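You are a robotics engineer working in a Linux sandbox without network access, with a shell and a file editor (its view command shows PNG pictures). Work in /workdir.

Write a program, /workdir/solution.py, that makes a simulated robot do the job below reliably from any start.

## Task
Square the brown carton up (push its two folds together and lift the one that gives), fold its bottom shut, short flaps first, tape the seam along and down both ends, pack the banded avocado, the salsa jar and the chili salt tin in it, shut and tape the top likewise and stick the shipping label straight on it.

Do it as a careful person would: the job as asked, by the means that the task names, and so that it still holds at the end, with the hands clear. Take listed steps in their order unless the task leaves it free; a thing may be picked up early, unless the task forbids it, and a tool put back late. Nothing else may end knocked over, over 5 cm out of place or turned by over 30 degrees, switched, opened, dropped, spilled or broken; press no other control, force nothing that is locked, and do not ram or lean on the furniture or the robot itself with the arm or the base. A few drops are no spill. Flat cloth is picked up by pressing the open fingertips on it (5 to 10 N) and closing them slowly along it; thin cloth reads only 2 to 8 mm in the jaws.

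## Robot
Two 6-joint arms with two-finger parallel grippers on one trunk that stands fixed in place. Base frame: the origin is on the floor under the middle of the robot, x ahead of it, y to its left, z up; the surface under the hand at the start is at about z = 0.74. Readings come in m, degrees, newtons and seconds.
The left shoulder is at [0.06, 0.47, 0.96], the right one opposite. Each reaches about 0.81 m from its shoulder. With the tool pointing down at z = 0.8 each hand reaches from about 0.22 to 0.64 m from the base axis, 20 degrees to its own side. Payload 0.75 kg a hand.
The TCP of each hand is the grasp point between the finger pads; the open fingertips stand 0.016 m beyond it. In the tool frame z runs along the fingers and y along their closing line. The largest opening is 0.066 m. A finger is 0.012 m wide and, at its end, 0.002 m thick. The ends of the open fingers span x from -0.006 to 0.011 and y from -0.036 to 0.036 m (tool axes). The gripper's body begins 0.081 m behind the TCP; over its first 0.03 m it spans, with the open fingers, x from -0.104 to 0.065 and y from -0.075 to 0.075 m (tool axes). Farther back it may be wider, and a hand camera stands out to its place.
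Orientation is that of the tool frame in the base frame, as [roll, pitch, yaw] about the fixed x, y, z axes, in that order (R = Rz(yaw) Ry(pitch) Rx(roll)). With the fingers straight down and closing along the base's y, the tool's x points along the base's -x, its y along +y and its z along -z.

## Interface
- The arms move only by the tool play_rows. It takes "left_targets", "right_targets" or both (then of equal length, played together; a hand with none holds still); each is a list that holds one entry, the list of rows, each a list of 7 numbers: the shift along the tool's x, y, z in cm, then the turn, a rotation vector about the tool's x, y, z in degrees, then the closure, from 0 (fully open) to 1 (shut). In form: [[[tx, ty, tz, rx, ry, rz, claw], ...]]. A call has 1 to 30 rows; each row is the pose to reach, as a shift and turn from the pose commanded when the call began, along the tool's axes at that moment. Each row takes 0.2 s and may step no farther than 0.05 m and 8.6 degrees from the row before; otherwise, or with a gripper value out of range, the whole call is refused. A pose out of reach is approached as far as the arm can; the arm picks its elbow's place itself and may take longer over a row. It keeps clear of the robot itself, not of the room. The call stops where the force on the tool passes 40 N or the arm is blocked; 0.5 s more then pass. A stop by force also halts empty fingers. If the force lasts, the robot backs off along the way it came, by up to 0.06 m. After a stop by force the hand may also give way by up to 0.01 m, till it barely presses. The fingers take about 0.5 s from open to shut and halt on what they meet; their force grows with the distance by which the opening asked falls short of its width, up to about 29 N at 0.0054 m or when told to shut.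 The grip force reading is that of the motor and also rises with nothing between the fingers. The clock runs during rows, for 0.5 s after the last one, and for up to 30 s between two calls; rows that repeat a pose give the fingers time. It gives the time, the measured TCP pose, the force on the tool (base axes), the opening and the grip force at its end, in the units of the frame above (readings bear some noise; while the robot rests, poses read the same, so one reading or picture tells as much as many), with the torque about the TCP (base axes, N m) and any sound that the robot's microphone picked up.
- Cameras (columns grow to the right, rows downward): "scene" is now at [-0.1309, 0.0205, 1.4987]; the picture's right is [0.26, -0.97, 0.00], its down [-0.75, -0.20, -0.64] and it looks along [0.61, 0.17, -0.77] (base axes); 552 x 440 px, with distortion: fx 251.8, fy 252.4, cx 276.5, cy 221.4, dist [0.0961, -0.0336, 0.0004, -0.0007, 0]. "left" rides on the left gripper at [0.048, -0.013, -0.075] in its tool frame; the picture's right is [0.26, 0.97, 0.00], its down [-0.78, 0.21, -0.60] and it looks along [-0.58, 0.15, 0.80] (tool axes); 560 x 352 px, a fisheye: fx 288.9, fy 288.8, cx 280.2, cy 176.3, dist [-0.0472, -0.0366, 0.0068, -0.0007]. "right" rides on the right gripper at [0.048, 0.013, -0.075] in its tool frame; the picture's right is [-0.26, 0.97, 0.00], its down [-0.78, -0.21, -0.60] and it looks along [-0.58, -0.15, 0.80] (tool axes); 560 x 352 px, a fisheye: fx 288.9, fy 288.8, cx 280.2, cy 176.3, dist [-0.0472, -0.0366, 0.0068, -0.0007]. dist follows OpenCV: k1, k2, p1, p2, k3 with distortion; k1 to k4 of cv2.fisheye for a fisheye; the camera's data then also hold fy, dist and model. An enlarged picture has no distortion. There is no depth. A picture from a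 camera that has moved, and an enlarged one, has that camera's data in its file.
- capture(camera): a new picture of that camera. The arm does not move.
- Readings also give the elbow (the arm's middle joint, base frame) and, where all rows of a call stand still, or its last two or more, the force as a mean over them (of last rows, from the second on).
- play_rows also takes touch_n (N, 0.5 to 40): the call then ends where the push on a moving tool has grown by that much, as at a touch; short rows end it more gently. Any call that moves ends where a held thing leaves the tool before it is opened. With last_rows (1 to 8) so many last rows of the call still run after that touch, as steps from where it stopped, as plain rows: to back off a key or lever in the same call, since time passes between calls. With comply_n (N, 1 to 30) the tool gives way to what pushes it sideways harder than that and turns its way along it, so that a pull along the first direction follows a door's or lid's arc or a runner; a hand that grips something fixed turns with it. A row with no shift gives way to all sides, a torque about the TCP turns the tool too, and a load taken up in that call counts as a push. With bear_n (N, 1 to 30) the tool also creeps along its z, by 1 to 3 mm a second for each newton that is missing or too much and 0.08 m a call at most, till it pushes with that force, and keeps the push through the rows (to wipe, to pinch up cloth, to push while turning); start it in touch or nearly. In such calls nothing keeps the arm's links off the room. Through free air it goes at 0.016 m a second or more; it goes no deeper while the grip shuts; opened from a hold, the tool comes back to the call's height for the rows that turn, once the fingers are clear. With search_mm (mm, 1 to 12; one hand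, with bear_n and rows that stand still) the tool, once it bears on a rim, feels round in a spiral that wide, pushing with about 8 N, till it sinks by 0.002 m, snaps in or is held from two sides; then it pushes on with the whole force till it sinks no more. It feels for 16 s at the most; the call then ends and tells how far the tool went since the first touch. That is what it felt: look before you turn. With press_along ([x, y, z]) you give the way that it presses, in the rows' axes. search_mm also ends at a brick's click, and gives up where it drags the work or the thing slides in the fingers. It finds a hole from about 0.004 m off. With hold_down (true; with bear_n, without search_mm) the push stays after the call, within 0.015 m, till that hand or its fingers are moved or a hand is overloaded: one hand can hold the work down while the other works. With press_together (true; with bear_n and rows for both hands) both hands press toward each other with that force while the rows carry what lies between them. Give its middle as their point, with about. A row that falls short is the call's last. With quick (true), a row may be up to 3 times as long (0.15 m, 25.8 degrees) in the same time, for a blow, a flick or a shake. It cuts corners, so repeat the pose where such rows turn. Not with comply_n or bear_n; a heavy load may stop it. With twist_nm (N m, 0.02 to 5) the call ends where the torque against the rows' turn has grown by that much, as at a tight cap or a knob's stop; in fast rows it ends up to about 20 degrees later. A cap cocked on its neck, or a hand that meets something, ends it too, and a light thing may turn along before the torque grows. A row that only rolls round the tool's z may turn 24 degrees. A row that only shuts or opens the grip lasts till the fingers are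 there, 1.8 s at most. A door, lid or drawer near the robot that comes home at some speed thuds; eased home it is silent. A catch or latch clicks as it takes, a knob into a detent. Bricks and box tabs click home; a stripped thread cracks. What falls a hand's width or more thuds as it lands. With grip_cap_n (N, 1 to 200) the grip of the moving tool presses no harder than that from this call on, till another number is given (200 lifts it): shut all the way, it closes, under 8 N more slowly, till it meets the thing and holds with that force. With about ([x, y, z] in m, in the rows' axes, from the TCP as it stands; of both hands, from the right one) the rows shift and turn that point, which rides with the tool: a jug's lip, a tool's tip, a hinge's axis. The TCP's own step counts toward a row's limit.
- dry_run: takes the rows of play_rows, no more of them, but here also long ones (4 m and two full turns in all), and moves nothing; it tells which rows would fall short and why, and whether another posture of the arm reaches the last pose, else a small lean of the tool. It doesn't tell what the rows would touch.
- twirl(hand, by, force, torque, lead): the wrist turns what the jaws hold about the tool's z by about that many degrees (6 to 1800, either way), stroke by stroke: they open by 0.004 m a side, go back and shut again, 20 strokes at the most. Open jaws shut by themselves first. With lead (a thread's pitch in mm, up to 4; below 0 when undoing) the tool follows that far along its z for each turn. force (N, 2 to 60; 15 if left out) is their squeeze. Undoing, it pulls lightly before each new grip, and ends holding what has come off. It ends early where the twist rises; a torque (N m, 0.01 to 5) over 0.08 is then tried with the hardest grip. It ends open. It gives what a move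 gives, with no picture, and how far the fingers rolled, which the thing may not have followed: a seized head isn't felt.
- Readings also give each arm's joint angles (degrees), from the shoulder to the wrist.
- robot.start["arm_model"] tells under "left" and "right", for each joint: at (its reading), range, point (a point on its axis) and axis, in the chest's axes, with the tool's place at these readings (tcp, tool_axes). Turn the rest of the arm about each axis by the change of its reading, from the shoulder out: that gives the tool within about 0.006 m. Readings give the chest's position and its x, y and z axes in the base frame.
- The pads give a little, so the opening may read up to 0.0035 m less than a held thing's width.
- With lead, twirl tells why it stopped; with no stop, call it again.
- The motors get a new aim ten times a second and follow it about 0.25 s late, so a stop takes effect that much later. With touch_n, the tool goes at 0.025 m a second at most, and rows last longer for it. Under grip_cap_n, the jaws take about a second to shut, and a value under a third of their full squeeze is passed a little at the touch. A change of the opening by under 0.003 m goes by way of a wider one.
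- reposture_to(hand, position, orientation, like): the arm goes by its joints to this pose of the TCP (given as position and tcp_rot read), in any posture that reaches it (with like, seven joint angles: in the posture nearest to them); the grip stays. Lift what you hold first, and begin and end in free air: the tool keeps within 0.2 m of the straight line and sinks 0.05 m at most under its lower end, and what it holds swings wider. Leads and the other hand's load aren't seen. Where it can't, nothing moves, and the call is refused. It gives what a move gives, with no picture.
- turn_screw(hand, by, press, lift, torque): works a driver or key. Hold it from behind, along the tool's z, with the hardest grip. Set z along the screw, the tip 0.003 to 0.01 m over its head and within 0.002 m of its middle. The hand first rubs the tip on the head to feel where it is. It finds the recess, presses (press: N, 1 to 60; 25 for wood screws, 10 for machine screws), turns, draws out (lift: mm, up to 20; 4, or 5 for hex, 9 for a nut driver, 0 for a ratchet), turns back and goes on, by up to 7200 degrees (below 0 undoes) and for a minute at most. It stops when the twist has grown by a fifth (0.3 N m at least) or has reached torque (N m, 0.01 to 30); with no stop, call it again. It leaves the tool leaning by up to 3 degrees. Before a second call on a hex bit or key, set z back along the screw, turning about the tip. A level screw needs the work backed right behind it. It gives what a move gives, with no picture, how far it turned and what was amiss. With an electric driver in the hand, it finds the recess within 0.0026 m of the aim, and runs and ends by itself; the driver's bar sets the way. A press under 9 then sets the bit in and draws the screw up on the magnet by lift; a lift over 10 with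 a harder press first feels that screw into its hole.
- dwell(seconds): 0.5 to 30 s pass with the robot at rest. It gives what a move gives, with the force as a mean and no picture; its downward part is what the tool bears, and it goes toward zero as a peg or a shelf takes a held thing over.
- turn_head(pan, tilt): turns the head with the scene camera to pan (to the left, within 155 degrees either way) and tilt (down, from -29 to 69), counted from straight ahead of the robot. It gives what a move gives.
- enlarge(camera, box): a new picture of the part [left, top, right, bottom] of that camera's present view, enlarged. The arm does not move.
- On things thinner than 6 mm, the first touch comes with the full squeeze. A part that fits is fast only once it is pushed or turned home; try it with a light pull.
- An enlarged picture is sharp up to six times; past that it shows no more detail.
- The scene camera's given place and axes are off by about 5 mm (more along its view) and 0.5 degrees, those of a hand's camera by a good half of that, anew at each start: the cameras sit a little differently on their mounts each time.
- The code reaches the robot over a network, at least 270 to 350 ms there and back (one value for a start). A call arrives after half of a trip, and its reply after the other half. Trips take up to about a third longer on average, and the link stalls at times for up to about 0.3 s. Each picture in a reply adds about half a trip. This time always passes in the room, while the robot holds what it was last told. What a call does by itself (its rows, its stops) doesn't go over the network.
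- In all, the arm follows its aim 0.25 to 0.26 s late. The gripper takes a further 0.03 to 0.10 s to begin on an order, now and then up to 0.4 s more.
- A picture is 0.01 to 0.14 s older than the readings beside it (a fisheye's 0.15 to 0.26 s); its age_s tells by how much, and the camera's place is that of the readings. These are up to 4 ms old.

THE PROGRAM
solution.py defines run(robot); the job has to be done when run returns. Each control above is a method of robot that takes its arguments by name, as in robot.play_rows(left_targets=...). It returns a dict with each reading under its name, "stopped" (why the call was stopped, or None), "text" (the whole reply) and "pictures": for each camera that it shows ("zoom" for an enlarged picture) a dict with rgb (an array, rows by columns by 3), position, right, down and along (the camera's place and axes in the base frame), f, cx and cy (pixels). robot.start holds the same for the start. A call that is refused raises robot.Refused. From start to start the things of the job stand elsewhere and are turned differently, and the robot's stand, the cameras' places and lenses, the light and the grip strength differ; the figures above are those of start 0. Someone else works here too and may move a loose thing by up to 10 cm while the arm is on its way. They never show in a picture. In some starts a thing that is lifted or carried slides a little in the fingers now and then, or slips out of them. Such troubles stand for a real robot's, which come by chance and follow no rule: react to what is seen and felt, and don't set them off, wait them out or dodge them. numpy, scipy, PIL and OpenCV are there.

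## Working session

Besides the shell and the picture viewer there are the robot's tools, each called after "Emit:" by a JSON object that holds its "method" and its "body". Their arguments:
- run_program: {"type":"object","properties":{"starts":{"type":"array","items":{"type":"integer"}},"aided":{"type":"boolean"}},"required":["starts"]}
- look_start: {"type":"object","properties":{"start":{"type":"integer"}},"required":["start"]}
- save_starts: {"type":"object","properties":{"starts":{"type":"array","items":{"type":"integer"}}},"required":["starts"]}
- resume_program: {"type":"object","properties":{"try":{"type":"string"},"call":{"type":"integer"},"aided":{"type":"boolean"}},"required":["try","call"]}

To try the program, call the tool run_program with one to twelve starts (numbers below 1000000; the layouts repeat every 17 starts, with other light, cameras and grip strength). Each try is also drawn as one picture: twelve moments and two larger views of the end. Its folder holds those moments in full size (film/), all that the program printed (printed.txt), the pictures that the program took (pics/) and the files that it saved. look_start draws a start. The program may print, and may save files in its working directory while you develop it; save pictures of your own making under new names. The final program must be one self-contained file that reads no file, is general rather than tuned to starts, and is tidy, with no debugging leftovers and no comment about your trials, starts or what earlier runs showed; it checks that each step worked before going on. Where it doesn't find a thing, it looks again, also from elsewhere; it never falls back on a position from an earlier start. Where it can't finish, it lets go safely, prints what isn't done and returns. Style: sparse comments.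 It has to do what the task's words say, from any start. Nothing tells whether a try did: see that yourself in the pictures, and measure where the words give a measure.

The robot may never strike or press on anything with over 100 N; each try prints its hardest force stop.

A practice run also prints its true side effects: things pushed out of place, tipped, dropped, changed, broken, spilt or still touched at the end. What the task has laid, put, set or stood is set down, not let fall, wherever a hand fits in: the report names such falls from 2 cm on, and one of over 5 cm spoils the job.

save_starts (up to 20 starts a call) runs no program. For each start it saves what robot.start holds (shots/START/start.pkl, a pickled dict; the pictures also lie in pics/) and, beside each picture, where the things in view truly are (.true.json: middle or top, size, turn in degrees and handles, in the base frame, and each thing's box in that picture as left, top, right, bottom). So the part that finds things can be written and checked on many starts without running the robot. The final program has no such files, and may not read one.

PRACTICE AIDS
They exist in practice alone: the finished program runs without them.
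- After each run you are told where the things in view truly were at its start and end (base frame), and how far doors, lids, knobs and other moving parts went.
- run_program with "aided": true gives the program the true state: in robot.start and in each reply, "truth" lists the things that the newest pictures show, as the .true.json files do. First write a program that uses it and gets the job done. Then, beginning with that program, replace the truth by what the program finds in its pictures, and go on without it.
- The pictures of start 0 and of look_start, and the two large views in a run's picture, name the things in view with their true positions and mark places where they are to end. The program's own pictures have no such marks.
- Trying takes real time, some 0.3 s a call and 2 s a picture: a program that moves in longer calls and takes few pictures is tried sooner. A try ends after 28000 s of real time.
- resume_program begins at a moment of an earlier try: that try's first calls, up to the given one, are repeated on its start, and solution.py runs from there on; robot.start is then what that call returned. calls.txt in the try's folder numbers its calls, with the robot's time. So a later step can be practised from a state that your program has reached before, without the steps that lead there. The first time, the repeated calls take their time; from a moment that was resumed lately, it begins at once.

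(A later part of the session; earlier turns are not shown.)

```bash
cd /workdir && cat src/10_core.py
```

```text
import copy
from collections import namedtuple

import cv2
import numpy as np
from scipy.optimize import least_squares
from scipy.spatial.transform import Rotation

X, Y, Z = np.eye(3)
HANDS = ('left', 'right')
TABLE, CEILING = 0.74, 0.84
TIP = np.array([0.0038, 0, 0.0163])
JAWS = 0.066


class Failed(Exception):
    pass


# ---------------------------------------------------------------- geometry

def vec(*v):
    return np.array(v, float)


def norm(v):
    return float(np.linalg.norm(v))


def unit(v):
    return np.asarray(v, float) / norm(v)


def turn(rotvec):
    return Rotation.from_rotvec(rotvec, degrees=True).as_matrix()


def rotvec(R):
    return Rotation.from_matrix(R).as_rotvec(degrees=True)


def rz(angle):
    return turn(Z * angle)


def cos(angle):
    return np.cos(np.radians(angle))


def sin(angle):
    return np.sin(np.radians(angle))


def heading(v):
    return float(np.degrees(np.arctan2(v[1], v[0])))


def wrap(angle, period=360):
    return (angle + period / 2) % period - period / 2


def soft(error, scale):
    """Residuals that count less and less beyond scale."""
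    return error / (1 + (error / scale) ** 2) ** 0.25


def tool(azimuth, tilt, roll=0):
    """Fingers lean by tilt from straight down toward azimuth; at roll 0 they close level."""
    return rz(azimuth) @ turn(-Y * tilt) @ np.diag([-1., 1, -1]) @ rz(roll)


def at_tip(point, R, gap=None, push=None):
    return np.asarray(point, float) - R @ TIP, R, gap, push


# ---------------------------------------------------------------- arms

SHOULDER = {'left': vec(0.06, 0.47, 0.96), 'right': vec(0.06, -0.47, 0.96)}
SENSE = {'left': vec(-1, 1, 1, -1, 1, -1), 'right': np.ones(6)}
LOW, HIGH = vec(-175, -104, 2, -175, -105, -175), vec(175, 70, 178, 175, 126, 175)
STIFFNESS, FRICTION = vec(75, 260, 260, 55, 110, 20), vec(0.05, 0.7, 0.5, 0.2, 0.2, 0.15)
UPPER_ARM, FOREARM, HAND = vec(0.05955, 0, 0.3), 0.3, 0.1996
FLANGE = turn(Y * 90)
ASIDE, PARKED = vec(0, -30, 115), vec(0, -30, 115, 0, 85, 0)


def forward(hand, q):
    """TCP, tool axes and Jacobian at the joint angles q."""
    q = q * SENSE[hand]
    waist = rz(q[0])
    fore = waist @ turn(Y * (q[1] + q[2] - 90))
    rolled = fore @ turn(X * q[3])
    bent = rolled @ turn(Y * q[4])
    base = SHOULDER[hand]
    elbow = base + waist @ turn(Y * q[1]) @ UPPER_ARM
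    wrist = elbow + fore[:, 0] * FOREARM
    p = wrist + bent[:, 0] * HAND
    axes = np.array([Z, waist[:, 1], waist[:, 1], fore[:, 0], rolled[:, 1], bent[:, 0]])
    arms = p - np.array([base, base, elbow, wrist, wrist, wrist])
    return p, bent @ turn(X * q[5]) @ FLANGE, np.c_[np.cross(axes, arms), axes].T * SENSE[hand]


def inverse(hand, p, R, near=None):
    """Joint angles for a pose (the wrist posture nearest to near), or None beyond reach."""
    d = p - R[:, 2] * HAND - SHOULDER[hand]
    upper, span = norm(UPPER_ARM), norm(d)
    if not 0.05 < span < upper + FOREARM:
        return None
    crank = np.degrees(np.arctan2(UPPER_ARM[0], UPPER_ARM[2]))
    inner = np.degrees(np.arccos((upper ** 2 + FOREARM ** 2 - span ** 2) / (2 * upper * FOREARM)))
    lift = np.degrees(np.arctan2(np.hypot(d[0], d[1]), d[2])
                      - np.arccos((upper ** 2 + span ** 2 - FOREARM ** 2) / (2 * upper * span)))
    arm = [heading(d), lift - crank, 180 - inner + crank]
    M = (rz(arm[0]) @ turn(Y * (arm[1] + arm[2] - 90))).T @ R @ FLANGE.T
    a, b, c = np.degrees([np.arctan2(M[1, 0], -M[2, 0]), np.arccos(np.clip(M[0, 0], -1, 1)),
                          np.arctan2(M[0, 1], M[0, 2])])
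    q = vec(*arm, a, b, c) * SENSE[hand]
    return q if near is None else min(q, flipped(q), key=lambda q: np.abs(q - near).sum())


def flipped(q):
    return vec(*q[:3], wrap(q[3] + 180), -q[4], wrap(q[5] + 180))


def in_range(q, margin=0):
    return q is not None and (q > LOW + margin).all() and (q < HIGH - margin).all()


def between(a, b, t):
    return a[0] + t * (b[0] - a[0]), a[1] @ turn(t * rotvec(a[1].T @ b[1]))


def joint_way(hand, a, b):
    """Poses on the straight way between the joint angles a and b."""
    fine = [forward(hand, a + t * (b - a))[:2] for t in np.linspace(0, 1, 21)]
    rows = max(max(norm(q - p) / 0.034, norm(rotvec(R.T @ S)) / 6.5) for (p, R), (q, S) in zip(fine, fine[1:]))
    return [forward(hand, a + t * (b - a))[:2] for t in np.linspace(0, 1, int(20 * rows) + 2)[1:]]


def posture(hand, way, now=None):
    """The first joint angles with which the arm follows way best, and its least margin (degrees) on it."""
    poses = way[:1]
    for a, b in zip(way, way[1:]):
        n = int(max(norm(b[0] - a[0]) / 0.04, norm(rotvec(a[1].T @ b[1])) / 10)) + 1
        poses += [between(a, b, k / n) for k in range(1, n + 1)]
    plain = [inverse(hand, *pose[:2]) for pose in poses]
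    if any(q is None for q in plain):
        return None, -180
    options = []
    for first in (plain[0], flipped(plain[0])):
        qs = [first]
        for q in plain[1:]:
            qs.append(min(q, flipped(q), key=lambda q: np.abs(q - qs[-1]).sum()))
        qs = np.array(qs)
        jump = np.abs(np.diff(qs, axis=0)).max(initial=0)
        options.append((first, min((qs - LOW).min(), (HIGH - qs).min(), qs[:, 2].min() - 12, 60 - jump)))
    return max(options, key=lambda o: o[1] if now is None else min(o[1], 15) - np.abs(o[0] - now).max() / 100)


def lattice(*spans):
    """Points (m) that fill a box given by its three spans in mm."""
    ticks = [np.linspace(a, b, int(np.ceil(abs(b - a) / 16)) + 1) for a, b in spans]
    return np.stack(np.meshgrid(*ticks), -1).reshape(-1, 3) / 1000


HAND_BODY = np.vstack([lattice((-18, 18), (-76, 76), (-70, -100)), lattice((45, 65), (-23, 23), (-65, -85)),
                       lattice((-80, -55), (-21, 21), (-86, -86)), lattice((-110, -80), (-21, 21), (-92, -138)),
                       lattice((-35, 35), (-35, 35), (-110, -190))])
FINGER = np.vstack([lattice(xs, ys, (z, z)) for xs, ys, z in (
    ((-1.5, 9.1), (0.7, 0.7), 16.3), ((-6.5, 11.4), (2, 7.5), 2), ((-11.6, 13.6), (3, 14), -12),
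    ((-19, 20), (4, 18), -30), ((-26, 26), (5, 22), -48))])


def hand_points(p, R, gap=None):
    finger = FINGER + Y * (JAWS if gap is None else gap) / 2
    return p + np.vstack([HAND_BODY, finger, finger * vec(1, -1, 1)]) @ R.T


def stretch(hand, p, R):
    return norm(p - R[:, 2] * HAND - SHOULDER[hand])


def within_reach(hand, p, R, most=0.585):
    while stretch(hand, p, R) > most:
        p = p + unit((SHOULDER[hand] - p + R[:, 2] * HAND) * vec(1, 1, 0)) * 0.005
    return p, R


def box_distance(excess):
    return np.linalg.norm(np.maximum(excess, 0), axis=-1) + np.minimum(excess.max(-1), 0)


class Block:
    """A box whose upright edges may be rounded."""

    def __init__(self, centre, axes, size, rounding=0):
        self.centre, self.axes, self.half, self.rounding = centre, axes, np.asarray(size) / 2, rounding
        self.top = centre[2] + np.abs(axes[2]) @ self.half

    def distance(self, points):
        d = np.abs((points - self.centre) @ self.axes) - self.half
        return box_distance(np.stack([box_distance(d[..., :2] + self.rounding) - self.rounding, d[..., 2]], -1))


TABLE_TOP = Block(vec(0.5, 0, TABLE - 0.1), np.eye(3), (1, 2, 0.2))


def sag_torque(hand, q):
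    """Joint torques of that part of the arm's weight which its motors leave uncompensated."""
    p, R, J = forward(hand, q)
    waist, wrist = rz(q[0] * SENSE[hand][0]), p - R[:, 2] * HAND
    elbow = SHOULDER[hand] + waist @ turn(Y * q[1]) @ UPPER_ARM
    pivots = np.array([SHOULDER[hand]] * 2 + [elbow] + [wrist] * 3)
    masses = ((0.46, 0.6 * elbow + 0.4 * SHOULDER[hand], 2), (0.42, 0.62 * wrist + 0.38 * elbow, 3),
              (0.48, wrist + R[:, 2] * 0.11, 6))
    return sum(9.81 * m * (np.cross(c - pivots, Z) * J[3:].T).sum(1) * (np.arange(6) < n) for m, c, n in masses)


class Arm:
    """Where an arm is wanted (goal, jaws, push) and what its soft joints have to be told for that."""

    def __init__(self, hand):
        self.hand, self.offset, self.drag, self.trim = hand, np.zeros(6), np.zeros(6), np.zeros(6)
        self.push, self.load, self.lever = np.zeros(3), (0, np.zeros(3)), TIP
        self.held = np.zeros((0, 3))
        self.goal = self.command = self.jaws = self.q = self.aim = None

    def told(self, q, push):
        p, R, J = forward(self.hand, q)
        weight = Z * 9.81 * self.load[0]
        wrench = np.r_[push + weight, np.cross(R @ self.lever, push) + np.cross(R @ self.load[1], weight)]
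        aim = q + np.degrees((J.T @ wrench + sag_torque(self.hand, q)) / STIFFNESS) + self.trim
        if self.aim is not None:
            self.drag = np.clip(self.drag + 12 * (aim - self.aim), -FRICTION, FRICTION)
        self.q, self.aim = q, aim
        return np.clip(aim + self.drag - self.offset, LOW + 1, HIGH - 1)


class Rig:
    """The two arms in true coordinates."""

    def __init__(self, robot):
        self.robot, self.reply, self.sounds = robot, robot.start, []
        self.tallest, self.side = TABLE_TOP, -0.68
        self.arms = {h: Arm(h) for h in HANDS}
        for h, arm in self.arms.items():
            self.adopt(h)
            arm.jaws = self.gap(h)

    def call(self, name, **args):
        reply = getattr(self.robot, name)(**args)
        if 'left_position' in reply:
            self.reply = reply
        self.sounds += (reply.get('heard') or '').split(', ')
        return reply

    def reading(self, hand):
        R = Rotation.from_euler('xyz', self.reply[hand + '_tcp_rot'], degrees=True).as_matrix()
        return np.array(self.reply[hand + '_position']), R

    def joints(self, hand):
        coarse = np.delete(np.array(self.reply[hand + '_joint angles'], float), 2)
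        p, R, J = forward(hand, coarse)
        seen_p, seen_R = self.reading(hand)
        error = np.r_[seen_p - p, np.radians(rotvec(seen_R @ R.T)) * 0.05]
        J = J * vec(1, 1, 1, 0.05, 0.05, 0.05)[:, None]
        return coarse + np.degrees(np.linalg.solve(J.T @ J + 1e-2 * np.eye(6), J.T @ error))

    def pose(self, hand):
        return forward(hand, self.joints(hand) + self.arms[hand].offset)[:2]

    def tip(self, hand):
        p, R = self.pose(hand)
        return p + R @ TIP

    def goal(self, hand):
        return self.arms[hand].goal

    def force(self, hand):
        return np.array(self.reply[hand + '_contact_force'])

    def gap(self, hand):
        return self.reply[hand + '_finger_gap']

    def holds(self, hand, width, tolerance=0.009):
        return abs(self.gap(hand) - width) < tolerance

    def adopt(self, hand):
        """After a stop the robot holds the measured pose as its command."""
        arm = self.arms[hand]
        arm.command, arm.goal, arm.push = self.reading(hand), self.pose(hand), np.zeros(3)
        arm.q, arm.aim, arm.drag = self.joints(hand) + arm.offset, None, np.zeros(6)

    def reposture(self, hand, p, R, like=None):
        arm, q = self.arms[hand], inverse(hand, p, R, like)
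        if not in_range(q):
            raise Failed(f'the {hand} hand cannot reach {np.round(p, 2)}')
        before, arm.trim, arm.push = (arm.command, arm.goal, arm.q), np.zeros(6), np.zeros(3)
        q = arm.told(q, arm.push)
        arm.command, arm.goal = forward(hand, q)[:2], (np.array(p, float), R)
        angles = Rotation.from_matrix(arm.command[1]).as_euler('xyz', degrees=True)
        try:
            trouble = self.call('reposture_to', hand=hand, position=arm.command[0].tolist(), orientation=angles.tolist(),
                                like=np.insert(q, 2, 0).tolist())['stopped']
        except self.robot.Refused as refusal:
            arm.command, arm.goal, arm.q = before
            raise Failed(f'the {hand} arm found no way ({refusal})')
        if trouble:
            self.adopt(hand)
            raise Failed(f'the {hand} arm was stopped on its way')

    def body(self, hand, way):
        """Points of the hand and of what it holds, in all the poses of way."""
        return np.vstack([np.vstack([hand_points(*pose[:3]), pose[0] + self.arms[hand].held @ pose[1].T]) for pose in way])

    def raised(self, hand, p, R):
        """The pose lifted until the hand is over everything on the table, and drawn in where that is out of reach."""
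        lift = max(CEILING + 0.015, self.tallest.top + 0.027) - self.body(hand, [(p, R)])[:, 2].min()
        return within_reach(hand, p + Z * max(0, lift), R, 0.596)

    def route(self, hand, q):
        """Stops on the way to the joint angles q that keep the hand high and off the wall; the wrist flips aside."""
        now, inward, best = self.arms[hand].q, vec(40, 0, 0, 0, 0, 0), (-1, None)
        asides = [[]] * int(now[4] * q[4] > 0) \
            + [[np.r_[ASIDE + X * waist, wrist] for wrist in (now[3:], q[3:])] for waist in (0, 20, 40)]
        for stops in sorted((leave + aside + arrive + [q] for aside in asides for leave in ([], [now + inward])
                             for arrive in ([], [q + inward])), key=len):
            points = self.body(hand, [pose for a, b in zip([now] + stops, stops) for pose in joint_way(hand, a, b)])
            room = min(points[:, 2].min() - CEILING, points[:, 1].min() - self.side,
                       self.tallest.distance(points).min() - 0.02)
            if room > best[0] + 0.003:
                best = room, stops
            if room > 0:
                break
        return best[1]

    def swing(self, hand, q):
        arm, stops = self.arms[hand], self.route(hand, q)
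        arm.trim = np.zeros(6)
        for stop in stops:
            if arm.q[4] * stop[4] < 0:
                straight = arm.q + (stop - arm.q) * arm.q[4] / (arm.q[4] - stop[4])
                before, after = (np.r_[straight[:4], 15 * np.sign(a[4]), straight[5]] for a in (arm.q, stop))
                self.follow(hand, before)
                self.reposture(hand, *forward(hand, after)[:2], after)
            self.follow(hand, stop)

    def follow(self, hand, q):
        arm = self.arms[hand]
        self.play({hand: [(*pose, arm.jaws, np.zeros(3)) for pose in joint_way(hand, arm.q, q)]})
        if np.abs(self.joints(hand) + arm.offset - q).max() > 12:
            self.reposture(hand, *forward(hand, q)[:2], q)

    def rise(self, hand):
        p, R = self.raised(hand, *self.goal(hand))
        if norm(p - self.goal(hand)[0]) > 0.001 or self.arms[hand].push.any():
            self.move(**{hand: (p, R)})

    def enter(self, hand, way):
        """Goes over everything to the first pose of way, in the posture that suits the rest of it."""
        q, margin = posture(hand, [self.raised(hand, *way[0][:2])] + way, self.arms[hand].q)
        if margin < 0:
            raise Failed(f'the {hand} hand cannot work at {np.round(way[0][0], 2)}')
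        self.rise(hand)
        self.swing(hand, q)
        self.move(**{hand: way[0]})

    def park(self, *hands):
        for hand in hands:
            if np.abs(self.arms[hand].q - PARKED).max() > 1:
                self.rise(hand)
                self.swing(hand, PARKED)

    def commands(self, rows):
        """What the arms are told for rows, split up where a step would be too long."""
        told = {h: [] for h in rows}
        for row in zip(*rows.values()):
            before = {h: self.arms[h].command for h in rows}
            for h, (p, R, jaws, push) in zip(rows, row):
                arm = self.arms[h]
                arm.goal, arm.jaws, arm.push = (p, R), jaws, push
                arm.command = forward(h, arm.told(inverse(h, *within_reach(h, p, R, 0.603), arm.q), push))[:2]
            n = 1 + int(max(max(norm(self.arms[h].command[0] - p) / 0.048, norm(rotvec(R.T @ self.arms[h].command[1])) / 8.3)
                            for h, (p, R) in before.items()))
            for h, arm in ((h, self.arms[h]) for h in rows):
                told[h] += [(*between(before[h], arm.command, k / n), arm.jaws) for k in range(1, n + 1)]
        return told

    def play(self, rows, **options):
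        """Plays rows of (TCP, axes, jaw gap, push) per hand; tells whether all of them ran."""
        for h in rows:
            for p, R, *_ in rows[h]:
                if stretch(h, p, R) > 0.62:
                    raise Failed(f'the {h} hand cannot reach {np.round(p, 2)}')
        start = {h: self.arms[h].command for h in rows}
        told = self.commands(rows)
        for first in range(0, len(next(iter(told.values()))), 30):
            args = {}
            for h in rows:
                p0, R0 = told[h][first - 1][:2] if first else start[h]
                args[h + '_targets'] = [[[*(R0.T @ (p - p0) * 100).tolist(), *rotvec(R0.T @ R).tolist(),
                                          float(np.clip(1 - jaws / JAWS, 0, 1))]
                                         for p, R, jaws in told[h][first:first + 30]]]
            reply = self.call('play_rows', **args, **options)
            if reply['stopped'] or 'out of reach' in reply['text'] or 'now the measured' in reply['text']:
                for h in rows:
                    self.adopt(h)
                return False
        return True

    def move(self, step=0.025, swing=6, rows=1, **args):
        """Straight moves through waypoints (TCP, axes, gap, push) per hand; None keeps the first three."""
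        ways = {h: args.pop(h) for h in HANDS if h in args}
        ways = {h: w if isinstance(w, list) else [w] for h, w in ways.items()}
        now = {h: (*self.goal(h), self.arms[h].jaws, self.arms[h].push) for h in ways}
        path = {h: [] for h in ways}
        for k in range(max(map(len, ways.values()))):
            then, n = {}, rows
            for h, way in ways.items():
                given = (*(way[k] if k < len(way) else ()), None, None, None, None)
                then[h] = [old if new is None else new for old, new in zip((*now[h][:3], np.zeros(3)), given)]
                n = max(n, np.ceil(norm(then[h][0] - now[h][0]) / step), np.ceil(norm(then[h][3] - now[h][3]) / 5),
                        np.ceil(norm(rotvec(now[h][1].T @ then[h][1])) / swing))
            for h in ways:
                (p0, R0, g0, f0), (p1, R1, g1, f1) = now[h], then[h]
                for t in np.arange(1, n + 1) / n:
                    path[h].append((p0 + t * (p1 - p0), R0 @ turn(t * rotvec(R0.T @ R1)),
                                    g0 + t * (g1 - g0), f0 + t * (f1 - f0)))
            now = then
        return self.play(path, **args)

    def shift(self, hand, by, push=None, **options):
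        return self.move(**{hand: (self.goal(hand)[0] + by, None, None, push)}, **options)

    def settle(self, *hands, tolerance=0.0015):
        """Trims the commands until hands that are in free air stand at their goals."""
        for _ in range(3):
            off = [h for h in hands if norm(self.goal(h)[0] - self.pose(h)[0]) > tolerance]
            for h in off:
                arm = self.arms[h]
                arm.trim += 0.8 * (arm.q - self.joints(h) - arm.offset)
            if not off or not self.move(**{h: () for h in off}):
                break

    def lag(self, hand):
        return self.goal(hand)[0] - self.pose(hand)[0]

    def feel(self, hand, way, force, most, step=0.004):
        """Steps along way until the hand gets no farther, then rests there with that force."""
        push = self.arms[hand].push
        for k in range(int(most / step)):
            before = self.pose(hand)[0]
            if not self.shift(hand, way * step, push, step=0.004) or k and (self.pose(hand)[0] - before) @ way < step / 4:
                self.shift(hand, -way * (self.lag(hand) @ way), push + way * force)
                return True
        return False

    def pinch(self, hand):
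        self.move(**{hand: (None, None, 0)}, rows=5)
        self.move(**{hand: ()}, rows=2)
        return self.gap(hand)

    def release(self, hand, gap=JAWS):
        arm = self.arms[hand]
        arm.load, arm.lever, arm.held = (0, np.zeros(3)), TIP, np.zeros((0, 3))
        self.move(**{hand: (None, None, gap)}, rows=4)
```

```bash
cd /workdir && cat src/45_carton.py src/50_scene.py src/55_square.py
```

```text
# ---------------------------------------------------------------- the opened carton

LENGTH, WIDTH, WALL, FLAP, CARD = 0.2, 0.14, 0.102, 0.07, 0.0035
END, HALF_WIDTH, HALF_DEPTH, SHORT_DROP = LENGTH / 2 + CARD, WIDTH / 2 + CARD, WALL / 2, 0.004
FLAPS = ('far', 'left', 'near', 'right')


def anneal(score, start, spread, scales):
    """The parameters near start with the best score(candidates, scale), sought on ever finer scales."""
    random = np.random.default_rng(0)
    tried = start + spread * random.normal(size=(6000, len(start)))
    for scale in scales:
        value = score(tried, scale) - 0.002 * (((tried - start) / (spread + 1e-9)) ** 2).sum(1)
        best = tried[np.argsort(-value)[:60]]
        noise = np.minimum(spread, np.maximum(0.5 * best.std(0), spread * scale * 25))
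        tried = np.repeat(best, 20, 0)
        tried += noise * random.normal(size=tried.shape) * (random.random(tried.shape) < 0.5)
        tried[::20] = best
    return best[:5].mean(0), score(best[:1], scales[-1])[0]


def hidden(origin, points, panels):
    """Which points lie behind one of the panels (corner and two sides each), seen from origin."""
    behind = np.zeros(len(points), bool)
    for corner, a, b in panels:
        s, t, out = (np.linalg.inv(np.c_[a, b, unit(np.cross(a, b))]) @ (np.vstack([origin, points]) - corner).T)
        part = out[0] / (out[0] - out[1:])
        s, t = s[0] + part * (s[1:] - s[0]), t[0] + part * (t[1:] - t[0])
        behind |= (out[0] * out[1:] < 0) & (np.abs(out[1:]) > 0.003) & (np.abs(s - 0.5) < 0.49) & (np.abs(t - 0.5) < 0.49)
    return behind


class Carton:
    """Middle of the rim; u runs along the seam, n across it to the left; depth is from the rim to the other end."""

    def __init__(self, centre, yaw, depth, lying=False):
        self.centre, self.yaw, self.depth, self.lying = centre, yaw, depth, lying
        self.skew, self.flaps, self.score = 0, dict.fromkeys(FLAPS, 0), 0

    @property
    def u(self):
        return rz(self.yaw)[:, 0]

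    @property
    def n(self):
        return rz(self.yaw)[:, 1]

    def at(self, along, across=0, up=0):
        return self.centre + self.u * along + self.n * across + Z * up

    def hinge(self, name):
        """Middle of a flap's hinge and the level direction in which the flap folds."""
        if name in ('near', 'far'):
            side = 1 if name == 'far' else -1
            return self.at(side * LENGTH / 2, 0, -SHORT_DROP), rz(self.skew) @ self.u * -side
        side = 1 if name == 'left' else -1
        return self.centre + rz(self.skew) @ self.n * side * WIDTH / 2, self.n * -side

    def on_flap(self, name, angle, radius, off=0):
        """A point over the outer face of a flap that is folded in by angle, and that face's normal."""
        hinge, inward = self.hinge(name)
        normal = Z * sin(angle) - inward * cos(angle)
        return hinge + (inward * sin(angle) + Z * cos(angle)) * radius + normal * (CARD + off), normal

    def block(self):
        top = max(FLAP * cos(min(self.flaps.values())), CARD)
        axes = rz(self.yaw) @ turn(X * 90 * self.lying)
        return Block(self.centre + axes[:, 2] * (top - self.depth) / 2, axes, (2 * END, 2 * HALF_WIDTH, top + self.depth))

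    def edges(self, x):
        """End points of each side's six edges for rows x of (x, y, yaw, skew, four flap angles)."""
        zero = 0 * x[:, :1]
        u, n = X + zero, np.c_[-sin(x[:, 3]), cos(x[:, 3]), zero]
        square = np.cross(n, Z)
        sides = ((u * LENGTH, n * WIDTH, square), (n * WIDTH, u * LENGTH, Y + zero),
                 (-u * LENGTH, n * WIDTH, -square), (-n * WIDTH, u * LENGTH, -Y + zero))
        edges = []
        for k, (middle, side, out) in enumerate(sides):
            angle, short = x[:, 4 + k, None], k % 2 == 0
            hinge, span = middle / 2 - Z * SHORT_DROP * short, side * (0.48 if short else 0.5)
            root = hinge + (out * cos(angle) + Z * sin(angle)) * CARD / 2
            free = root + (Z * cos(angle) - out * sin(angle)) * FLAP
            wall, foot = hinge + out * CARD, middle / 2 + out * CARD - Z * self.depth
            corner = side * (0.52 if k in (0, 3) else -0.52)
            edges += [(free - span, free + span), (root - span, free - span), (root + span, free + span),
                      (wall - span, wall + span), (foot - span, foot + span), (foot + corner, wall + corner)]
        local = np.moveaxis(np.array(edges), 2, 0) @ turn(X * 90 * self.lying).T
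        c, s = cos(x[:, 2, None, None]), sin(x[:, 2, None, None])
        return np.stack([x[:, 0, None, None] + c * local[..., 0] - s * local[..., 1],
                         x[:, 1, None, None] + s * local[..., 0] + c * local[..., 1], self.centre[2] + local[..., 2]], -1)

    def fit(self, view, reach, skew):
        """Lays the carton's edges on those of the picture."""
        level, size = tones(view.rgb)[..., 0], view.metres_per_pixel(self.centre)
        along = (np.arange(9) + 0.5)[:, None] / 9
        x = vec(*self.centre[:2], self.yaw, self.skew, *self.flaps.values())
        bent = np.where(x[4:] > 85, 0.0, np.where(x[4:] > 15, 8, 4))

        def score(tried, scale):
            ends = view.project(self.edges(tried)).astype(np.float32)
            run = ends[:, :, 1] - ends[:, :, 0]
            across = run[..., ::-1] * vec(1, -1) / (np.linalg.norm(run, axis=-1, keepdims=True) + 1e-6) * scale / size
            pixels = (ends[:, :, :1] + along * run[:, :, None]).reshape(len(tried), -1, 3, 2)[:, seen]
            across = np.repeat(across, 3, 1)[:, seen, None]
            image = cv2.GaussianBlur(level, (0, 0), 0.7 * scale / size)
            step = np.abs((sample(image, pixels + across) - sample(image, pixels - across)).mean(-1))
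            return step / (step + 0.15) @ weight[seen] / weight[seen].sum()

        for spread, scales in ((vec(reach, reach, reach * 330, skew, *bent / 2), (0.005, 0.004, 0.003, 0.002, 0.002)),
                               (vec(0.003, 0.003, 1.5, min(skew, 2), *bent), (0.002, 0.0015, 0.001, 0.001, 0.001))):
            e = self.edges(x[None])[0]
            middles = (e[:, :1] + along[1::3] * (e[:, 1:] - e[:, :1])).reshape(-1, 3)
            panels = [(e[k + 1, 0], e[k + 2, 0] - e[k + 1, 0], e[k + 1, 1] - e[k + 1, 0]) for k in range(0, 24, 6)] \
                + [(e[k + 4, 0], e[k + 4, 1] - e[k + 4, 0], e[k + 3, 0] - e[k + 4, 0]) for k in range(0, 24, 6)]
            kinds = [(2 * (angle < 89), 1, 1, min(1, abs(angle) / 40), 0.7, 1.5) for angle in x[4:]]
            weight = np.repeat(np.ravel(kinds) * np.linalg.norm(e[:, 1] - e[:, 0], axis=1) ** 0.5, 3)
            seen = ~hidden(view.origin, middles, panels)
            x, self.score = anneal(score, x, spread, scales)
        self.centre, self.yaw, self.skew = vec(*x[:2], self.centre[2]), x[2], x[3]
        self.flaps = dict(zip(FLAPS, x[4:]))


# ---------------------------------------------------------------- what is where

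WORK_X, WORK_YAW = 0.41, -30
PLATFORM = Block(vec(-0.11, 0, 0.415), np.eye(3), (0.6, 2, 0.83))
LEAFLET = Block(vec(0.78, -0.2, 0.83), turn(Y * 25), (0.2, 0.7, 0.34))


class Scene:
    def __init__(self, rig, eye):
        self.rig, self.eye, self.things, self.carton = rig, eye, known_things(), None
        self.wood = wood_tone(eye.look(vec(WORK_X, -0.17, TABLE), 0.5))
        self.work = self.gun = self.gun_home = None

    def floor(self, place):
        return TRAY_FLOOR if self.things['tray'].blocks()[0].distance(vec(*place[:2], TRAY_FLOOR)) < 0 else TABLE

    def look_for(self, name, near, reach):
        """Whether the thing shows within reach of near; only then is its known place changed."""
        thing = copy.copy(self.things[name])
        thing.search(self.eye.look(vec(*near[:2], thing.height), 0.85 * reach + thing.radius), self.wood, near, reach)
        if thing.score < 0.25:
            return False
        if name in GOODS:
            thing.height = self.floor(thing.place) + GRASPS[name].rest
        thing.refine(self.eye.look(thing.place, thing.radius + 0.04), self.wood)
        if thing.score < (0.3 if name == 'tray' else 0.45):
            return False
        self.things[name] = thing
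        return True

    def find(self, name, near=None, reach=0.12):
        """Looks again with the arms out of the way and over a wider field if the thing does not show."""
        near = self.things[name].place if near is None else near
        if not self.look_for(name, near, reach):
            self.rig.park(*(h for h in HANDS if not self.rig.arms[h].load[0]))
            if not (self.look_for(name, near, reach) or self.look_for(name, near, reach + 0.15)):
                raise Failed(f'the {name} was not found')
        return self.things[name]

    def table_end(self):
        """How far to the right the wood goes on; a wall may stand beyond."""
        points = lattice((300, 420), (-620, -880), (1000 * TABLE,) * 2).reshape(-1, 9, 3)
        view = self.eye.look(points.mean((0, 1)), 0.2)
        redness = np.sort(sample(tones(view.rgb)[..., 1], view.project(points), cv2.BORDER_CONSTANT), 1)[:, -3]
        return points[np.argmax(np.r_[redness[:-1] < self.wood[1] - 0.06, True]), 0, 1]

    def survey(self):
        self.rig.side = self.table_end() + 0.01
        self.find('tray', vec(0.42, 0.15), 0.25)
        for name in GOODS:
            self.find(name, self.things['tray'].place, 0.15)
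        self.find('label', vec(0.55, 0.1), 0.25)
        self.find('tape gun', vec(0.45, -0.45), 0.22)
        self.find('flat carton', vec(0.43, -0.17), 0.22)

    def moved(self, name, by=0.005):
        before = self.things[name]
        self.look_for(name, before.place, 0.12)
        now = self.things[name]
        return norm(now.place - before.place) > by or abs(wrap(now.yaw - before.yaw, now.period)) > 7

    def expect(self, carton):
        self.carton, self.rig.tallest = carton, carton.block()
        return carton

    def measure(self, reach=0.015, skew=2):
        """Fits the carton to a new picture, over a wider field if it is not where it was expected."""
        before = self.carton
        for reach in (reach, 0.035, 0.06):
            carton = copy.copy(before)
            carton.fit(self.eye.look(before.block().centre, 0.14 + 2 * reach), reach, skew)
            if carton.score > 0.4:
                before.__dict__.update(carton.__dict__)
                return self.expect(before)
            skew = 5
        raise Failed('the carton was not found')

    def obstacles(self, *but):
        things = [thing for name, thing in self.things.items() if name not in but and thing.place is not None]
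        beyond = Block(vec(0.5, self.rig.side - 0.1, 1), np.eye(3), (2, 0.2, 2))
        blocks = [block for thing in things for block in thing.blocks()] + [PLATFORM, LEAFLET, beyond]
        return blocks + [self.carton.block()] if self.carton and 'carton' not in but else blocks


def clearance(points, blocks):
    return min(block.distance(points).min() for block in blocks)


def ease(hand, way):
    """How far (degrees or mm, whichever is less) the arm stays from its limits on way."""
    slack = 1000 * (0.6 - max(stretch(hand, *pose[:2]) for pose in way))
    return slack if slack < 0 else min(slack, posture(hand, way)[1])


def work_room(scene, place, *but):
    """Distance from the carton, standing at place, to the nearest other thing."""
    walls = lattice((-104, 104), (-74, 74), (20, 20)) @ rz(WORK_YAW).T + place + Z * TABLE
    return clearance(walls, scene.obstacles('carton', 'flat carton', *but))


def work_place(scene):
    """The place for the standing carton that suits both arms best and leaves room beside the tray and the feeder."""
    places = [vec(WORK_X, y, 0) for y in np.arange(-0.16, -0.221, -0.01)]
    return max(places, key=lambda place: min(0.019, work_room(scene, place, 'tape gun')))


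# ---------------------------------------------------------------- the flat carton

FOLD, FLAT_WIDTH, FLAT_TOP = 0.17, 0.12, TABLE + 0.011
FLAT_RIM = np.array([p for p in lattice((-170, 170), (-120, 120), (0, 0)) if abs(p[0]) > 0.169 or abs(p[1]) > 0.119])
ANCHOR_GAP, SLIDE = 0.014, 0.04


def slid(angle):
    return np.interp(angle, (50, 80), (0, SLIDE))


def anchor_pose(fold, yaw, angle=0, push=None):
    """The left fingertips at the left fold; as the wall rises to angle they climb it and lean back."""
    u = rz(yaw)[:, 0]
    tip = fold + u * slid(angle) + (u * cos(angle + 6) + Z * sin(angle + 6)) * np.interp(angle, (34, 52), (0, 0.033))
    return at_tip(tip, tool(yaw, np.interp(angle, (52, 80), (21, 33))), 0, push)


def lifter_pose(fold, yaw, angle=0, push=None):
    """The right fingertips at the right fold, which swings up round the right wall's foot."""
    tip = fold + rz(yaw)[:, 0] * (slid(angle) + WIDTH * (cos(angle) - 1)) + Z * WIDTH * sin(angle)
    return at_tip(tip, tool(yaw + 180, 35, 90), 0.011, push)


def squaring_ways(place, yaw, offset):
    left, right = (vec(*place[:2], TABLE + 0.003) + rz(yaw) @ vec(s * (FOLD + ANCHOR_GAP), offset, 0) for s in (-1, 1))
    return {'left': [anchor_pose(left + Z * 0.05, yaw)] + [anchor_pose(left, yaw, a) for a in (0, 50, 65, 90)],
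            'right': [lifter_pose(right + Z * 0.05, yaw)] + [lifter_pose(right, yaw, a) for a in (0, 30, 60, 90, 125)]}


def lying_centre(place, yaw):
    return vec(*place[:2], TABLE + HALF_WIDTH) + rz(yaw)[:, 0] * (SLIDE + LENGTH / 2 - FOLD)


def squaring_room(blocks, work, place, yaw, offset, enough):
    """The least margin (mm or degrees) of carton, hands and arms for squaring the carton up at a place."""
    ways, room = squaring_ways(place, yaw, offset), 99
    leaning = lattice((0, 140), (-120, 120), (0, 0)) @ turn(-Y * 128).T + X * (SLIDE - FOLD - CARD) - Z * 0.01
    for test in (lambda: 1000 * clearance(place + np.vstack([FLAT_RIM, leaning]) @ rz(yaw).T, blocks) - 5,
                 lambda: 1000 * clearance(np.vstack([hand_points(*pose[:3]) for pose in ways['left']]), blocks),
                 lambda: 1000 * clearance(np.vstack([hand_points(*pose[:3]) for pose in ways['right'][:3]]), blocks),
                 lambda: ease('left', ways['left']), lambda: ease('right', ways['right']),
                 lambda: ease('right', stand_way(lying_centre(place, yaw), yaw, work, HALF_DEPTH + FLAP))):
        room = min(room, test())
        if room < enough:
            break
    return room


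def plan_squaring(scene, ample):
    """The nearest place with ample room for squaring up, or else the best one, as (room, place, offset of the hands)."""
    flat, blocks, best = scene.things['flat carton'], scene.obstacles('flat carton'), (-20, None, 0)
    grid = [vec(x, y, flat.height) for x in np.arange(0.35, 0.52, 0.01) for y in np.arange(-0.36, 0, 0.01)]
    for place in [flat.place] + sorted(grid, key=lambda place: norm(place - flat.place)):
        for offset in (0, -0.03, 0.03):
            room = squaring_room(blocks, scene.work, place, flat.yaw, offset, best[0])
            if room > best[0]:
                best = room, place, offset
        if best[0] > ample:
            break
    return best


def fingertip_axes(way, azimuth):
    """The most upright right hand that can take its fingertips along way."""
    return max((tool(azimuth, tilt) for tilt in (10, 20, 30, 40, 50)),
               key=lambda R: min(12, ease('right', [at_tip(point, R) for point in way])))


def stroke(rig, by, push):
    """Moves the right fingertips against a drag, and makes up for what the soft arm falls behind."""
    end = rig.pose('right')[0] + by
    for _ in range(4):
        rest = (end - rig.pose('right')[0]) * vec(1, 1, 0)
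        if norm(rest) < 0.002 or not rig.shift('right', rest, push, step=0.008):
            break
    rig.shift('right', -rig.lag('right') * vec(1, 1, 0), push)


def drag_flat(scene, to):
    rig = scene.rig
    start, end = (vec(*place[:2], FLAT_TOP) for place in (scene.things['flat carton'].place, to))
    R = fingertip_axes([start, end], heading(start - SHOULDER['right']))
    rig.enter('right', [at_tip(start + Z * 0.014, R, 0), at_tip(end, R)])
    if rig.feel('right', -Z, 6, 0.04):
        stroke(rig, end - start, -Z * 6)
    rig.shift('right', Z * 0.03, step=0.008)
    scene.things['flat carton'].place = vec(*to[:2], scene.things['flat carton'].height)
    rig.park('right')


def place_flat(scene):
    """Makes room for squaring the carton up, and tells where along its folds the hands are to work."""
    ample = 9
    for _ in range(6):
        flat = scene.find('flat carton')
        room, place, offset = plan_squaring(scene, ample)
        if (room < ample - 3 or work_room(scene, scene.work) < 0.018) and gun_aside(scene) is not None:
            put_gun_down(scene, fetch_gun(scene), *gun_aside(scene))
            scene.rig.park('right')
        elif place is None:
            break
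        elif norm(place - flat.place) < 0.004:
            return offset
        else:
            drag_flat(scene, place)
            ample = min(ample, room) - 3
    raise Failed('there is no room to square the carton up')


def lift_fold(rig, folds, yaw, angles, force, step):
    """The right hand pushes its fold toward the left one and lifts it; the left hand takes the push."""
    u, left, right = rz(yaw)[:, 0], [], []
    for angle in angles:
        wall, push = u * cos(angle) + Z * sin(angle), force * np.interp(angle, (15, 45, 90), (1, 0.8, 0.5))
        on = np.interp(angle, (24, 38), (0, 1))
        left.append(anchor_pose(folds[0], yaw, angle, u * 0.9 * push * on - Z * (20 - 18 * on)))
        right.append(lifter_pose(folds[1], yaw, angle,
                                 -unit(u * LENGTH + wall * WIDTH) * push - wall * np.interp(angle, (6, 15), (0, 2))))
    return rig.move(left=left, right=right, step=step)


def overbend(rig, fold, yaw):
    """The right hand alone holds the carton down and leans it past square, so that it stays open."""
    u = rz(yaw)[:, 0]
    rig.move(right=lifter_pose(fold, yaw, 92, -Z * 14 - u * 5), rows=3)
    rig.move(left=[(rig.goal('left')[0] - u * back + Z * up,) for back, up in ((0.012, 0.005), (0.05, 0.12))])
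    rig.park('left')
    rig.move(right=[lifter_pose(fold, yaw, a, turn(np.cross(u, Z) * a) @ (Z * 5 - u * np.interp(a, (90, 130), (14, 6))))
                    for a in (100, 110, 120, 128)], step=0.008)
    rig.move(right=[lifter_pose(fold + Z * 0.002, yaw, a) for a in range(120, 79, -10)], step=0.008)
    rig.shift('right', u * 0.03 + Z * 0.05)


def open_flat(scene, offset, force):
    """Tells whether the fold gave."""
    rig, flat = scene.rig, scene.things['flat carton']
    ways, u = squaring_ways(flat.place, flat.yaw, offset), rz(flat.yaw)[:, 0]
    for hand in HANDS:
        rig.enter(hand, ways[hand])
    if scene.moved('flat carton', 0.012):
        return False
    rig.move(**{hand: (ways[hand][1][0] + Z * 0.01,) for hand in HANDS}, step=0.01)
    rig.settle(*HANDS)
    for hand in HANDS:
        rig.feel(hand, -Z, 2, 0.03)
    rig.shift('left', 0, -Z * 20)
    rig.feel('right', -u, 4, 0.06, step=0.012)
    rig.shift('right', 0, -u * force - Z * 2)
    folds = rig.tip('left'), rig.goal('right')[0] + rig.goal('right')[1] @ TIP - u * (rig.lag('right') @ u)
    lift_fold(rig, folds, flat.yaw, (0, 2, 4, 8), force, 0.003)
    lift_fold(rig, folds, flat.yaw, (18, 26, 34), force, 0.008)
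    if not -0.009 < rig.lag('right') @ u < 0.016:
        rig.move(right=[(rig.pose('right')[0],), (ways['right'][1][0] + Z * 0.015,)], step=0.008)
        return False
    lift_fold(rig, folds, flat.yaw, (40, 46, 52, 60, 68, 76, 84, 90), force, 0.008)
    scene.expect(Carton(lying_centre(folds[0] + u * (FOLD + 0.005) - rz(flat.yaw)[:, 1] * offset, flat.yaw)
                        - rz(flat.yaw)[:, 1] * HALF_DEPTH, flat.yaw, WALL + FLAP, lying=True)).skew = -7
    overbend(rig, folds[1], flat.yaw)
    return True


def square_up(scene):
    scene.work = work_place(scene)
    for force in (14, 14, 17, 17, 20):
        opened = open_flat(scene, place_flat(scene), force)
        scene.rig.park(*HANDS)
        if opened:
            scene.things['flat carton'].place = None
            scene.measure(0.02, 5)
            return
    raise Failed('the fold did not give')
```

```bash
cd /workdir && cat src/60_flaps.py src/70_flip.py src/90_job.py
```

```text
# ---------------------------------------------------------------- the flaps

UNDERSIDE = vec(0.012, 0, -0.004)


def start_short_flap(rig, carton, name):
    """A finger's sloping back presses on the edge and draws the flap in, which also squares the walls."""
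    R = tool(heading(-carton.hinge(name)[1]), 38, -90 if name == 'far' else 90)
    beyond = -carton.hinge(name)[1] * 0.019 - Z * 0.009

    def pose(angle, over=0, force=0):
        return at_tip(carton.on_flap(name, angle, FLAP)[0] + beyond + Z * over, R, 0, -Z * force)

    rig.enter('right', [pose(0, 0.02), pose(45)])
    rig.settle('right')
    rig.move(right=[pose(0, 0.003)] + [pose(a, 0, 6) for a in range(5, 46, 10)], step=0.008)
    rig.move(right=[pose(30, 0.004), pose(15, 0.015)], step=0.01)
    rig.rise('right')


def short_flap_pose(carton, hand, angle, off=0, force=0):
    """The left hand's shut fingers on the near flap, or the right hand's far finger on the far one."""
    if hand == 'left':
        point, normal = carton.on_flap('near', angle, np.interp(angle, (30, 100), (0.046, 0.038)), off + 0.002)
        return at_tip(point, tool(carton.yaw, 47), 0, -normal * force)
    point, normal = carton.on_flap('far', angle, np.interp(angle, (30, 90), (0.046, 0.052)), off + 0.002)
    point = point - carton.u * JAWS / 2 - carton.n * np.interp(angle, (55, 95), (0, 0.03))
    return at_tip(point, tool(carton.yaw + 90, 3, 180), JAWS, -normal * force)


def fold_short_flaps(rig, carton):
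    """Each hand folds one flap and takes the other's push; then the right hand's open fingers hold both down."""
    first = dict(left=carton.flaps['near'], right=carton.flaps['far'])
    for h in HANDS:
        rig.enter(h, [short_flap_pose(carton, h, first[h], 0.012), short_flap_pose(carton, h, 100)])
    rig.settle(*HANDS)
    rig.move(**{h: [short_flap_pose(carton, h, max(first[h], a * gain), 0, min(5, a / 18)) for a in range(0, 101, 10)]
                for h, gain in zip(HANDS, (1.06, 1))}, step=0.008)
    rig.move(right=at_tip(carton.at(0, -0.03, -0.011), rig.goal('right')[1], JAWS, -Z * 4), step=0.004)
    rig.move(left=[short_flap_pose(carton, 'left', 85, 0.01), short_flap_pose(carton, 'left', 20, 0.025)], step=0.01)
    rig.rise('left')


def edge_pose(carton, hand, angle, over=0, force=0):
    """The finger's underside lies on a long flap's edge and pins the carton down while it drags the flap in."""
    point = carton.on_flap(hand, angle, FLAP)[0] + Z * over
    along, swerve = (-0.052, 25) if hand == 'left' else (0, 0)
    R = tool(heading(carton.hinge(hand)[1]) + swerve, np.interp(angle, (60, 90), (62, 57)))
    contact = UNDERSIDE + Z * np.interp(angle, (55, 90), (0, 0.026))
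    return point + carton.u * along - R @ contact, R, 0, -Z * force


def fold_long_flap(rig, carton, hand, to):
    first = carton.flaps[hand]
    rig.enter(hand, [edge_pose(carton, hand, first, 0.02)] + [edge_pose(carton, hand, a) for a in (0, 45, 90)])
    rig.settle(hand)
    rig.move(**{hand: [edge_pose(carton, hand, a, 0, 6) for a in np.linspace(first, to, 7)]}, step=0.007)


def leave_long_flap(rig, carton, hand):
    rig.move(**{hand: [edge_pose(carton, hand, a, 0.004) for a in (75, 60, 45)] + [edge_pose(carton, hand, 40, 0.02)]},
             step=0.008)
    rig.rise(hand)
    carton.flaps[hand] = 45


def fold_first_long_flap(rig, carton):
    """The right hand keeps the short flaps down meanwhile, or the long one would jam on their edges."""
    fold_long_flap(rig, carton, 'left', 58)
    rig.rise('right')
    rig.move(left=[edge_pose(carton, 'left', a, 0, 8) for a in (68, 79, 90)], step=0.007)
    leave_long_flap(rig, carton, 'left')
    carton.flaps.update(near=86, far=86)


def slide_carton(rig, carton, place, yaw):
    """Takes the standing carton by its right long flap and draws it to a place."""
    point = carton.on_flap('right', carton.flaps['right'], 0.035, -CARD / 2)[0]
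    goal = vec(*place[:2], carton.centre[2])
    grasp = at_tip(point, tool(carton.yaw, 10))
    way = carried(grasp, [(carton.centre, rz(carton.yaw)), (goal, rz(yaw))])
    rig.enter('right', [(grasp[0] + Z * 0.05, grasp[1], 0.04)] + way)
    rig.move(right=way[0], step=0.012)
    if rig.pinch('right') > 0.001:
        rig.move(right=way[1], step=0.01, swing=2)
        rig.settle('right')
        carton.centre, carton.yaw = goal, yaw
    rig.release('right', 0.03)
    rig.park('right')


def hold_flaps_shut(rig, carton):
    R = tool(carton.yaw - 20, 45)
    rig.enter('left', [at_tip(carton.at(-0.06, 0, 0.065), R, JAWS), at_tip(carton.at(-0.06), R)])
    rig.settle('left')
    rig.move(left=at_tip(carton.at(-0.06, 0, 0.007), R, JAWS, -Z * 15), step=0.006)


def fold_flaps(scene):
    """Short flaps first; all four spring half way back until they are held and taped."""
    rig, carton = scene.rig, scene.carton
    for _ in range(3):
        fold_short_flaps(rig, carton)
        fold_first_long_flap(rig, carton)
        rig.park(*HANDS)
        if scene.measure().flaps['left'] > 30:
            break
    for _ in range(3):
        if carton.flaps['left'] > 30 > carton.flaps['right']:
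            fold_long_flap(rig, carton, 'right', 90)
            leave_long_flap(rig, carton, 'right')
            rig.park('right')
            scene.measure()
    if min(carton.flaps.values()) < 30:
        raise Failed('the flaps did not stay folded')


def fold_bottom(scene):
    for name in ('far', 'near'):
        start_short_flap(scene.rig, scene.carton, name)
        scene.rig.park('right')
        scene.carton.flaps[name], scene.carton.skew = 20, scene.carton.skew * 0.7
        scene.measure(0.015, 4)
    fold_flaps(scene)


def fold_top(scene):
    for _ in range(3):
        carton = scene.measure()
        if norm((carton.centre - scene.work)[:2]) < 0.02 and abs(carton.yaw - WORK_YAW) < 7:
            break
        slide_carton(scene.rig, carton, scene.work, WORK_YAW)
    fold_flaps(scene)


# ---------------------------------------------------------------- turning the carton

def resting_height(angle, foot=HALF_DEPTH + FLAP):
    """Height of the walls' middle when the carton leans by angle from standing on an end that is foot below."""
    return TABLE + foot * cos(angle) + HALF_WIDTH * sin(angle)


def carried(grasp, frames):
    """The hand's poses while the thing that it holds goes through the frames (origin, axes)."""
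    (p, R), (c0, M0) = grasp[:2], frames[0]
    return [(c + M @ M0.T @ (p - c0), M @ M0.T @ R) for c, M in frames]


def lay_way(carton, place):
    start = carton.at(0, 0, -HALF_DEPTH)
    grasp = at_tip(carton.at(END - 0.025, -WIDTH / 2 - 0.0015) * vec(1, 1, 0) + Z * (TABLE + 0.022),
                   tool(carton.yaw + 180, 57))
    frames = [(start, rz(carton.yaw))]
    for angle, part in ((4, 0), (12, 0.3), (25, 0.6), (45, 0.85), (60, 1), (75, 1), (90, 1)):
        c = (start + (place - start) * part) * vec(1, 1, 0) + Z * (resting_height(angle) + 0.012)
        frames.append((c, rz(carton.yaw + (-90 - carton.yaw) * part) @ turn(-X * angle)))
    return carried(grasp, frames)


def lay_on_side(scene, place):
    """Takes the upturned carton by the end of a long flap on which it stands, and lays it down, mouth to the robot."""
    rig, carton = scene.rig, scene.carton
    for _ in range(3):
        way = lay_way(carton, place)
        p, R = way[0]
        rig.enter('left', [steady_pose(carton, 0.02)])
        rig.move(left=steady_pose(carton, 0, 12), step=0.006)
        rig.enter('right', [(p + carton.u * 0.045 - carton.n * 0.06 + Z * 0.06, rz(-25) @ R, 0.024)] + way)
        rig.move(right=(p + carton.u * 0.045, R), step=0.015)
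        rig.settle('right')
        rig.move(right=(p, R, None, -carton.u * 3), step=0.006)
        held = rig.pinch('right') > 0.001
        rig.park('left')
        if held:
            rig.move(right=way[1:], step=0.015, swing=4)
            rig.shift('right', -Z * 0.012, step=0.004)
            rig.release('right', 0.02)
            rig.shift('right', -Y * 0.05, step=0.01)
            scene.expect(Carton(vec(place[0] - HALF_DEPTH, place[1], TABLE + HALF_WIDTH), -90, WALL + 0.001, lying=True))
            rig.park('right')
            return scene.measure(0.025)
        rig.release('right', 0.024)
        rig.shift('right', carton.u * 0.06)
        rig.park('right')
        scene.measure()
    raise Failed('the carton could not be taken by its flap')


def stand_way(centre, yaw, place, foot):
    """For the carton on its side: takes the upper flap that points to the robot and swings it upright."""
    u, v = rz(yaw)[:, 0], rz(yaw)[:, 1]
    hinge, way = centre - v * HALF_DEPTH + Z * (HALF_WIDTH - 0.002), []
    for angle in range(0, 91, 15):
        part, swing = min(1, angle / 30), rz((WORK_YAW - yaw) * max(0, angle - 30) / 60)
        c = (centre + (place - centre) * part) * vec(1, 1, 0) + Z * (resting_height(90 - angle, foot) + 0.02 * part)
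        R = tool(yaw + 90, 66 * (1 - angle / 90), -90)
        way.append(at_tip(c + swing @ (turn(-u * angle) @ (hinge - centre) - R[:, 2] * 0.025), swing @ R)[:2])
    return way


def stand_up(scene, place):
    """Stands the lying carton up at a place, with the end that faced the robot on top."""
    rig = scene.rig
    for _ in range(3):
        carton = scene.carton
        way = stand_way(carton.centre + carton.n * HALF_DEPTH, carton.yaw, place, carton.depth - HALF_DEPTH)
        p, R = way[0]
        rig.enter('right', [(p - carton.n * 0.065 - Z * 0.004, R, JAWS)] + way)
        rig.move(right=(p - Z * 0.004,))
        rig.move(right=(p, R, 0), rows=5)
        rig.move(right=(), rows=2)
        if rig.gap('right') > 0.001:
            rig.move(right=way[1:])
            rig.shift('right', -Z * 0.017, step=0.004)
            rig.release('right', 0.03)
            scene.expect(Carton(place + Z * (TABLE + carton.depth), WORK_YAW, carton.depth)).skew = 1.5 * carton.skew
            rig.park('right')
            return scene.measure(0.02, 5)
        rig.release('right')
        rig.shift('right', -carton.n * 0.065)
        rig.park('right')
        scene.measure(0.025, 4)
    raise Failed('the carton could not be stood up')


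def turn_bottom_up(scene):
    stand_up(scene, scene.work)


def turn_over(scene):
    """Leaves the carton on its taped bottom, far enough from the tray for the right hand to work in between."""
    lay_on_side(scene, scene.work - Y * 0.02)
    stand_up(scene, vec(WORK_X, min(scene.work[1], scene.things['tray'].place[1] - 0.36), 0))


# ---------------------------------------------------------------- the job

STEPS = (('squaring the carton up', square_up), ('turning its bottom up', turn_bottom_up),
         ('folding the bottom', fold_bottom), ('taping the bottom', tape_bottom), ('turning the carton over', turn_over),
         ('packing the goods', pack_goods), ('folding the top', fold_top), ('taping the top', tape_top),
         ('sticking the label on', stick_label))


def set_up(robot):
    rig = Rig(robot)
    for hand in HANDS:
        rig.reposture(hand, *PARK[hand])
    eye = Eye(rig)
    calibrate(rig, eye)
    scene = Scene(rig, eye)
    scene.survey()
    return scene


def stand_down(scene):
    """Lays the gun back and takes the hands clear, as far as that can still be done."""
    rig = scene.rig
    for action in (lambda: rig.park('left'), lambda: scene.gun and put_gun_down(scene, scene.gun, *scene.gun_home),
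                   lambda: rig.release('right'), lambda: rig.park('right')):
        try:
            action()
        except (Failed, rig.robot.Refused) as trouble:
            print('While letting go:', trouble)


def run(robot):
    scene, done = None, 0
    try:
        scene = set_up(robot)
        for _, step in STEPS:
            step(scene)
            done += 1
    except (Failed, robot.Refused) as trouble:
        print(f'Stopped, since {trouble}. Not done:', ', '.join(name for name, _ in STEPS[done:]))
        if scene:
            stand_down(scene)
```

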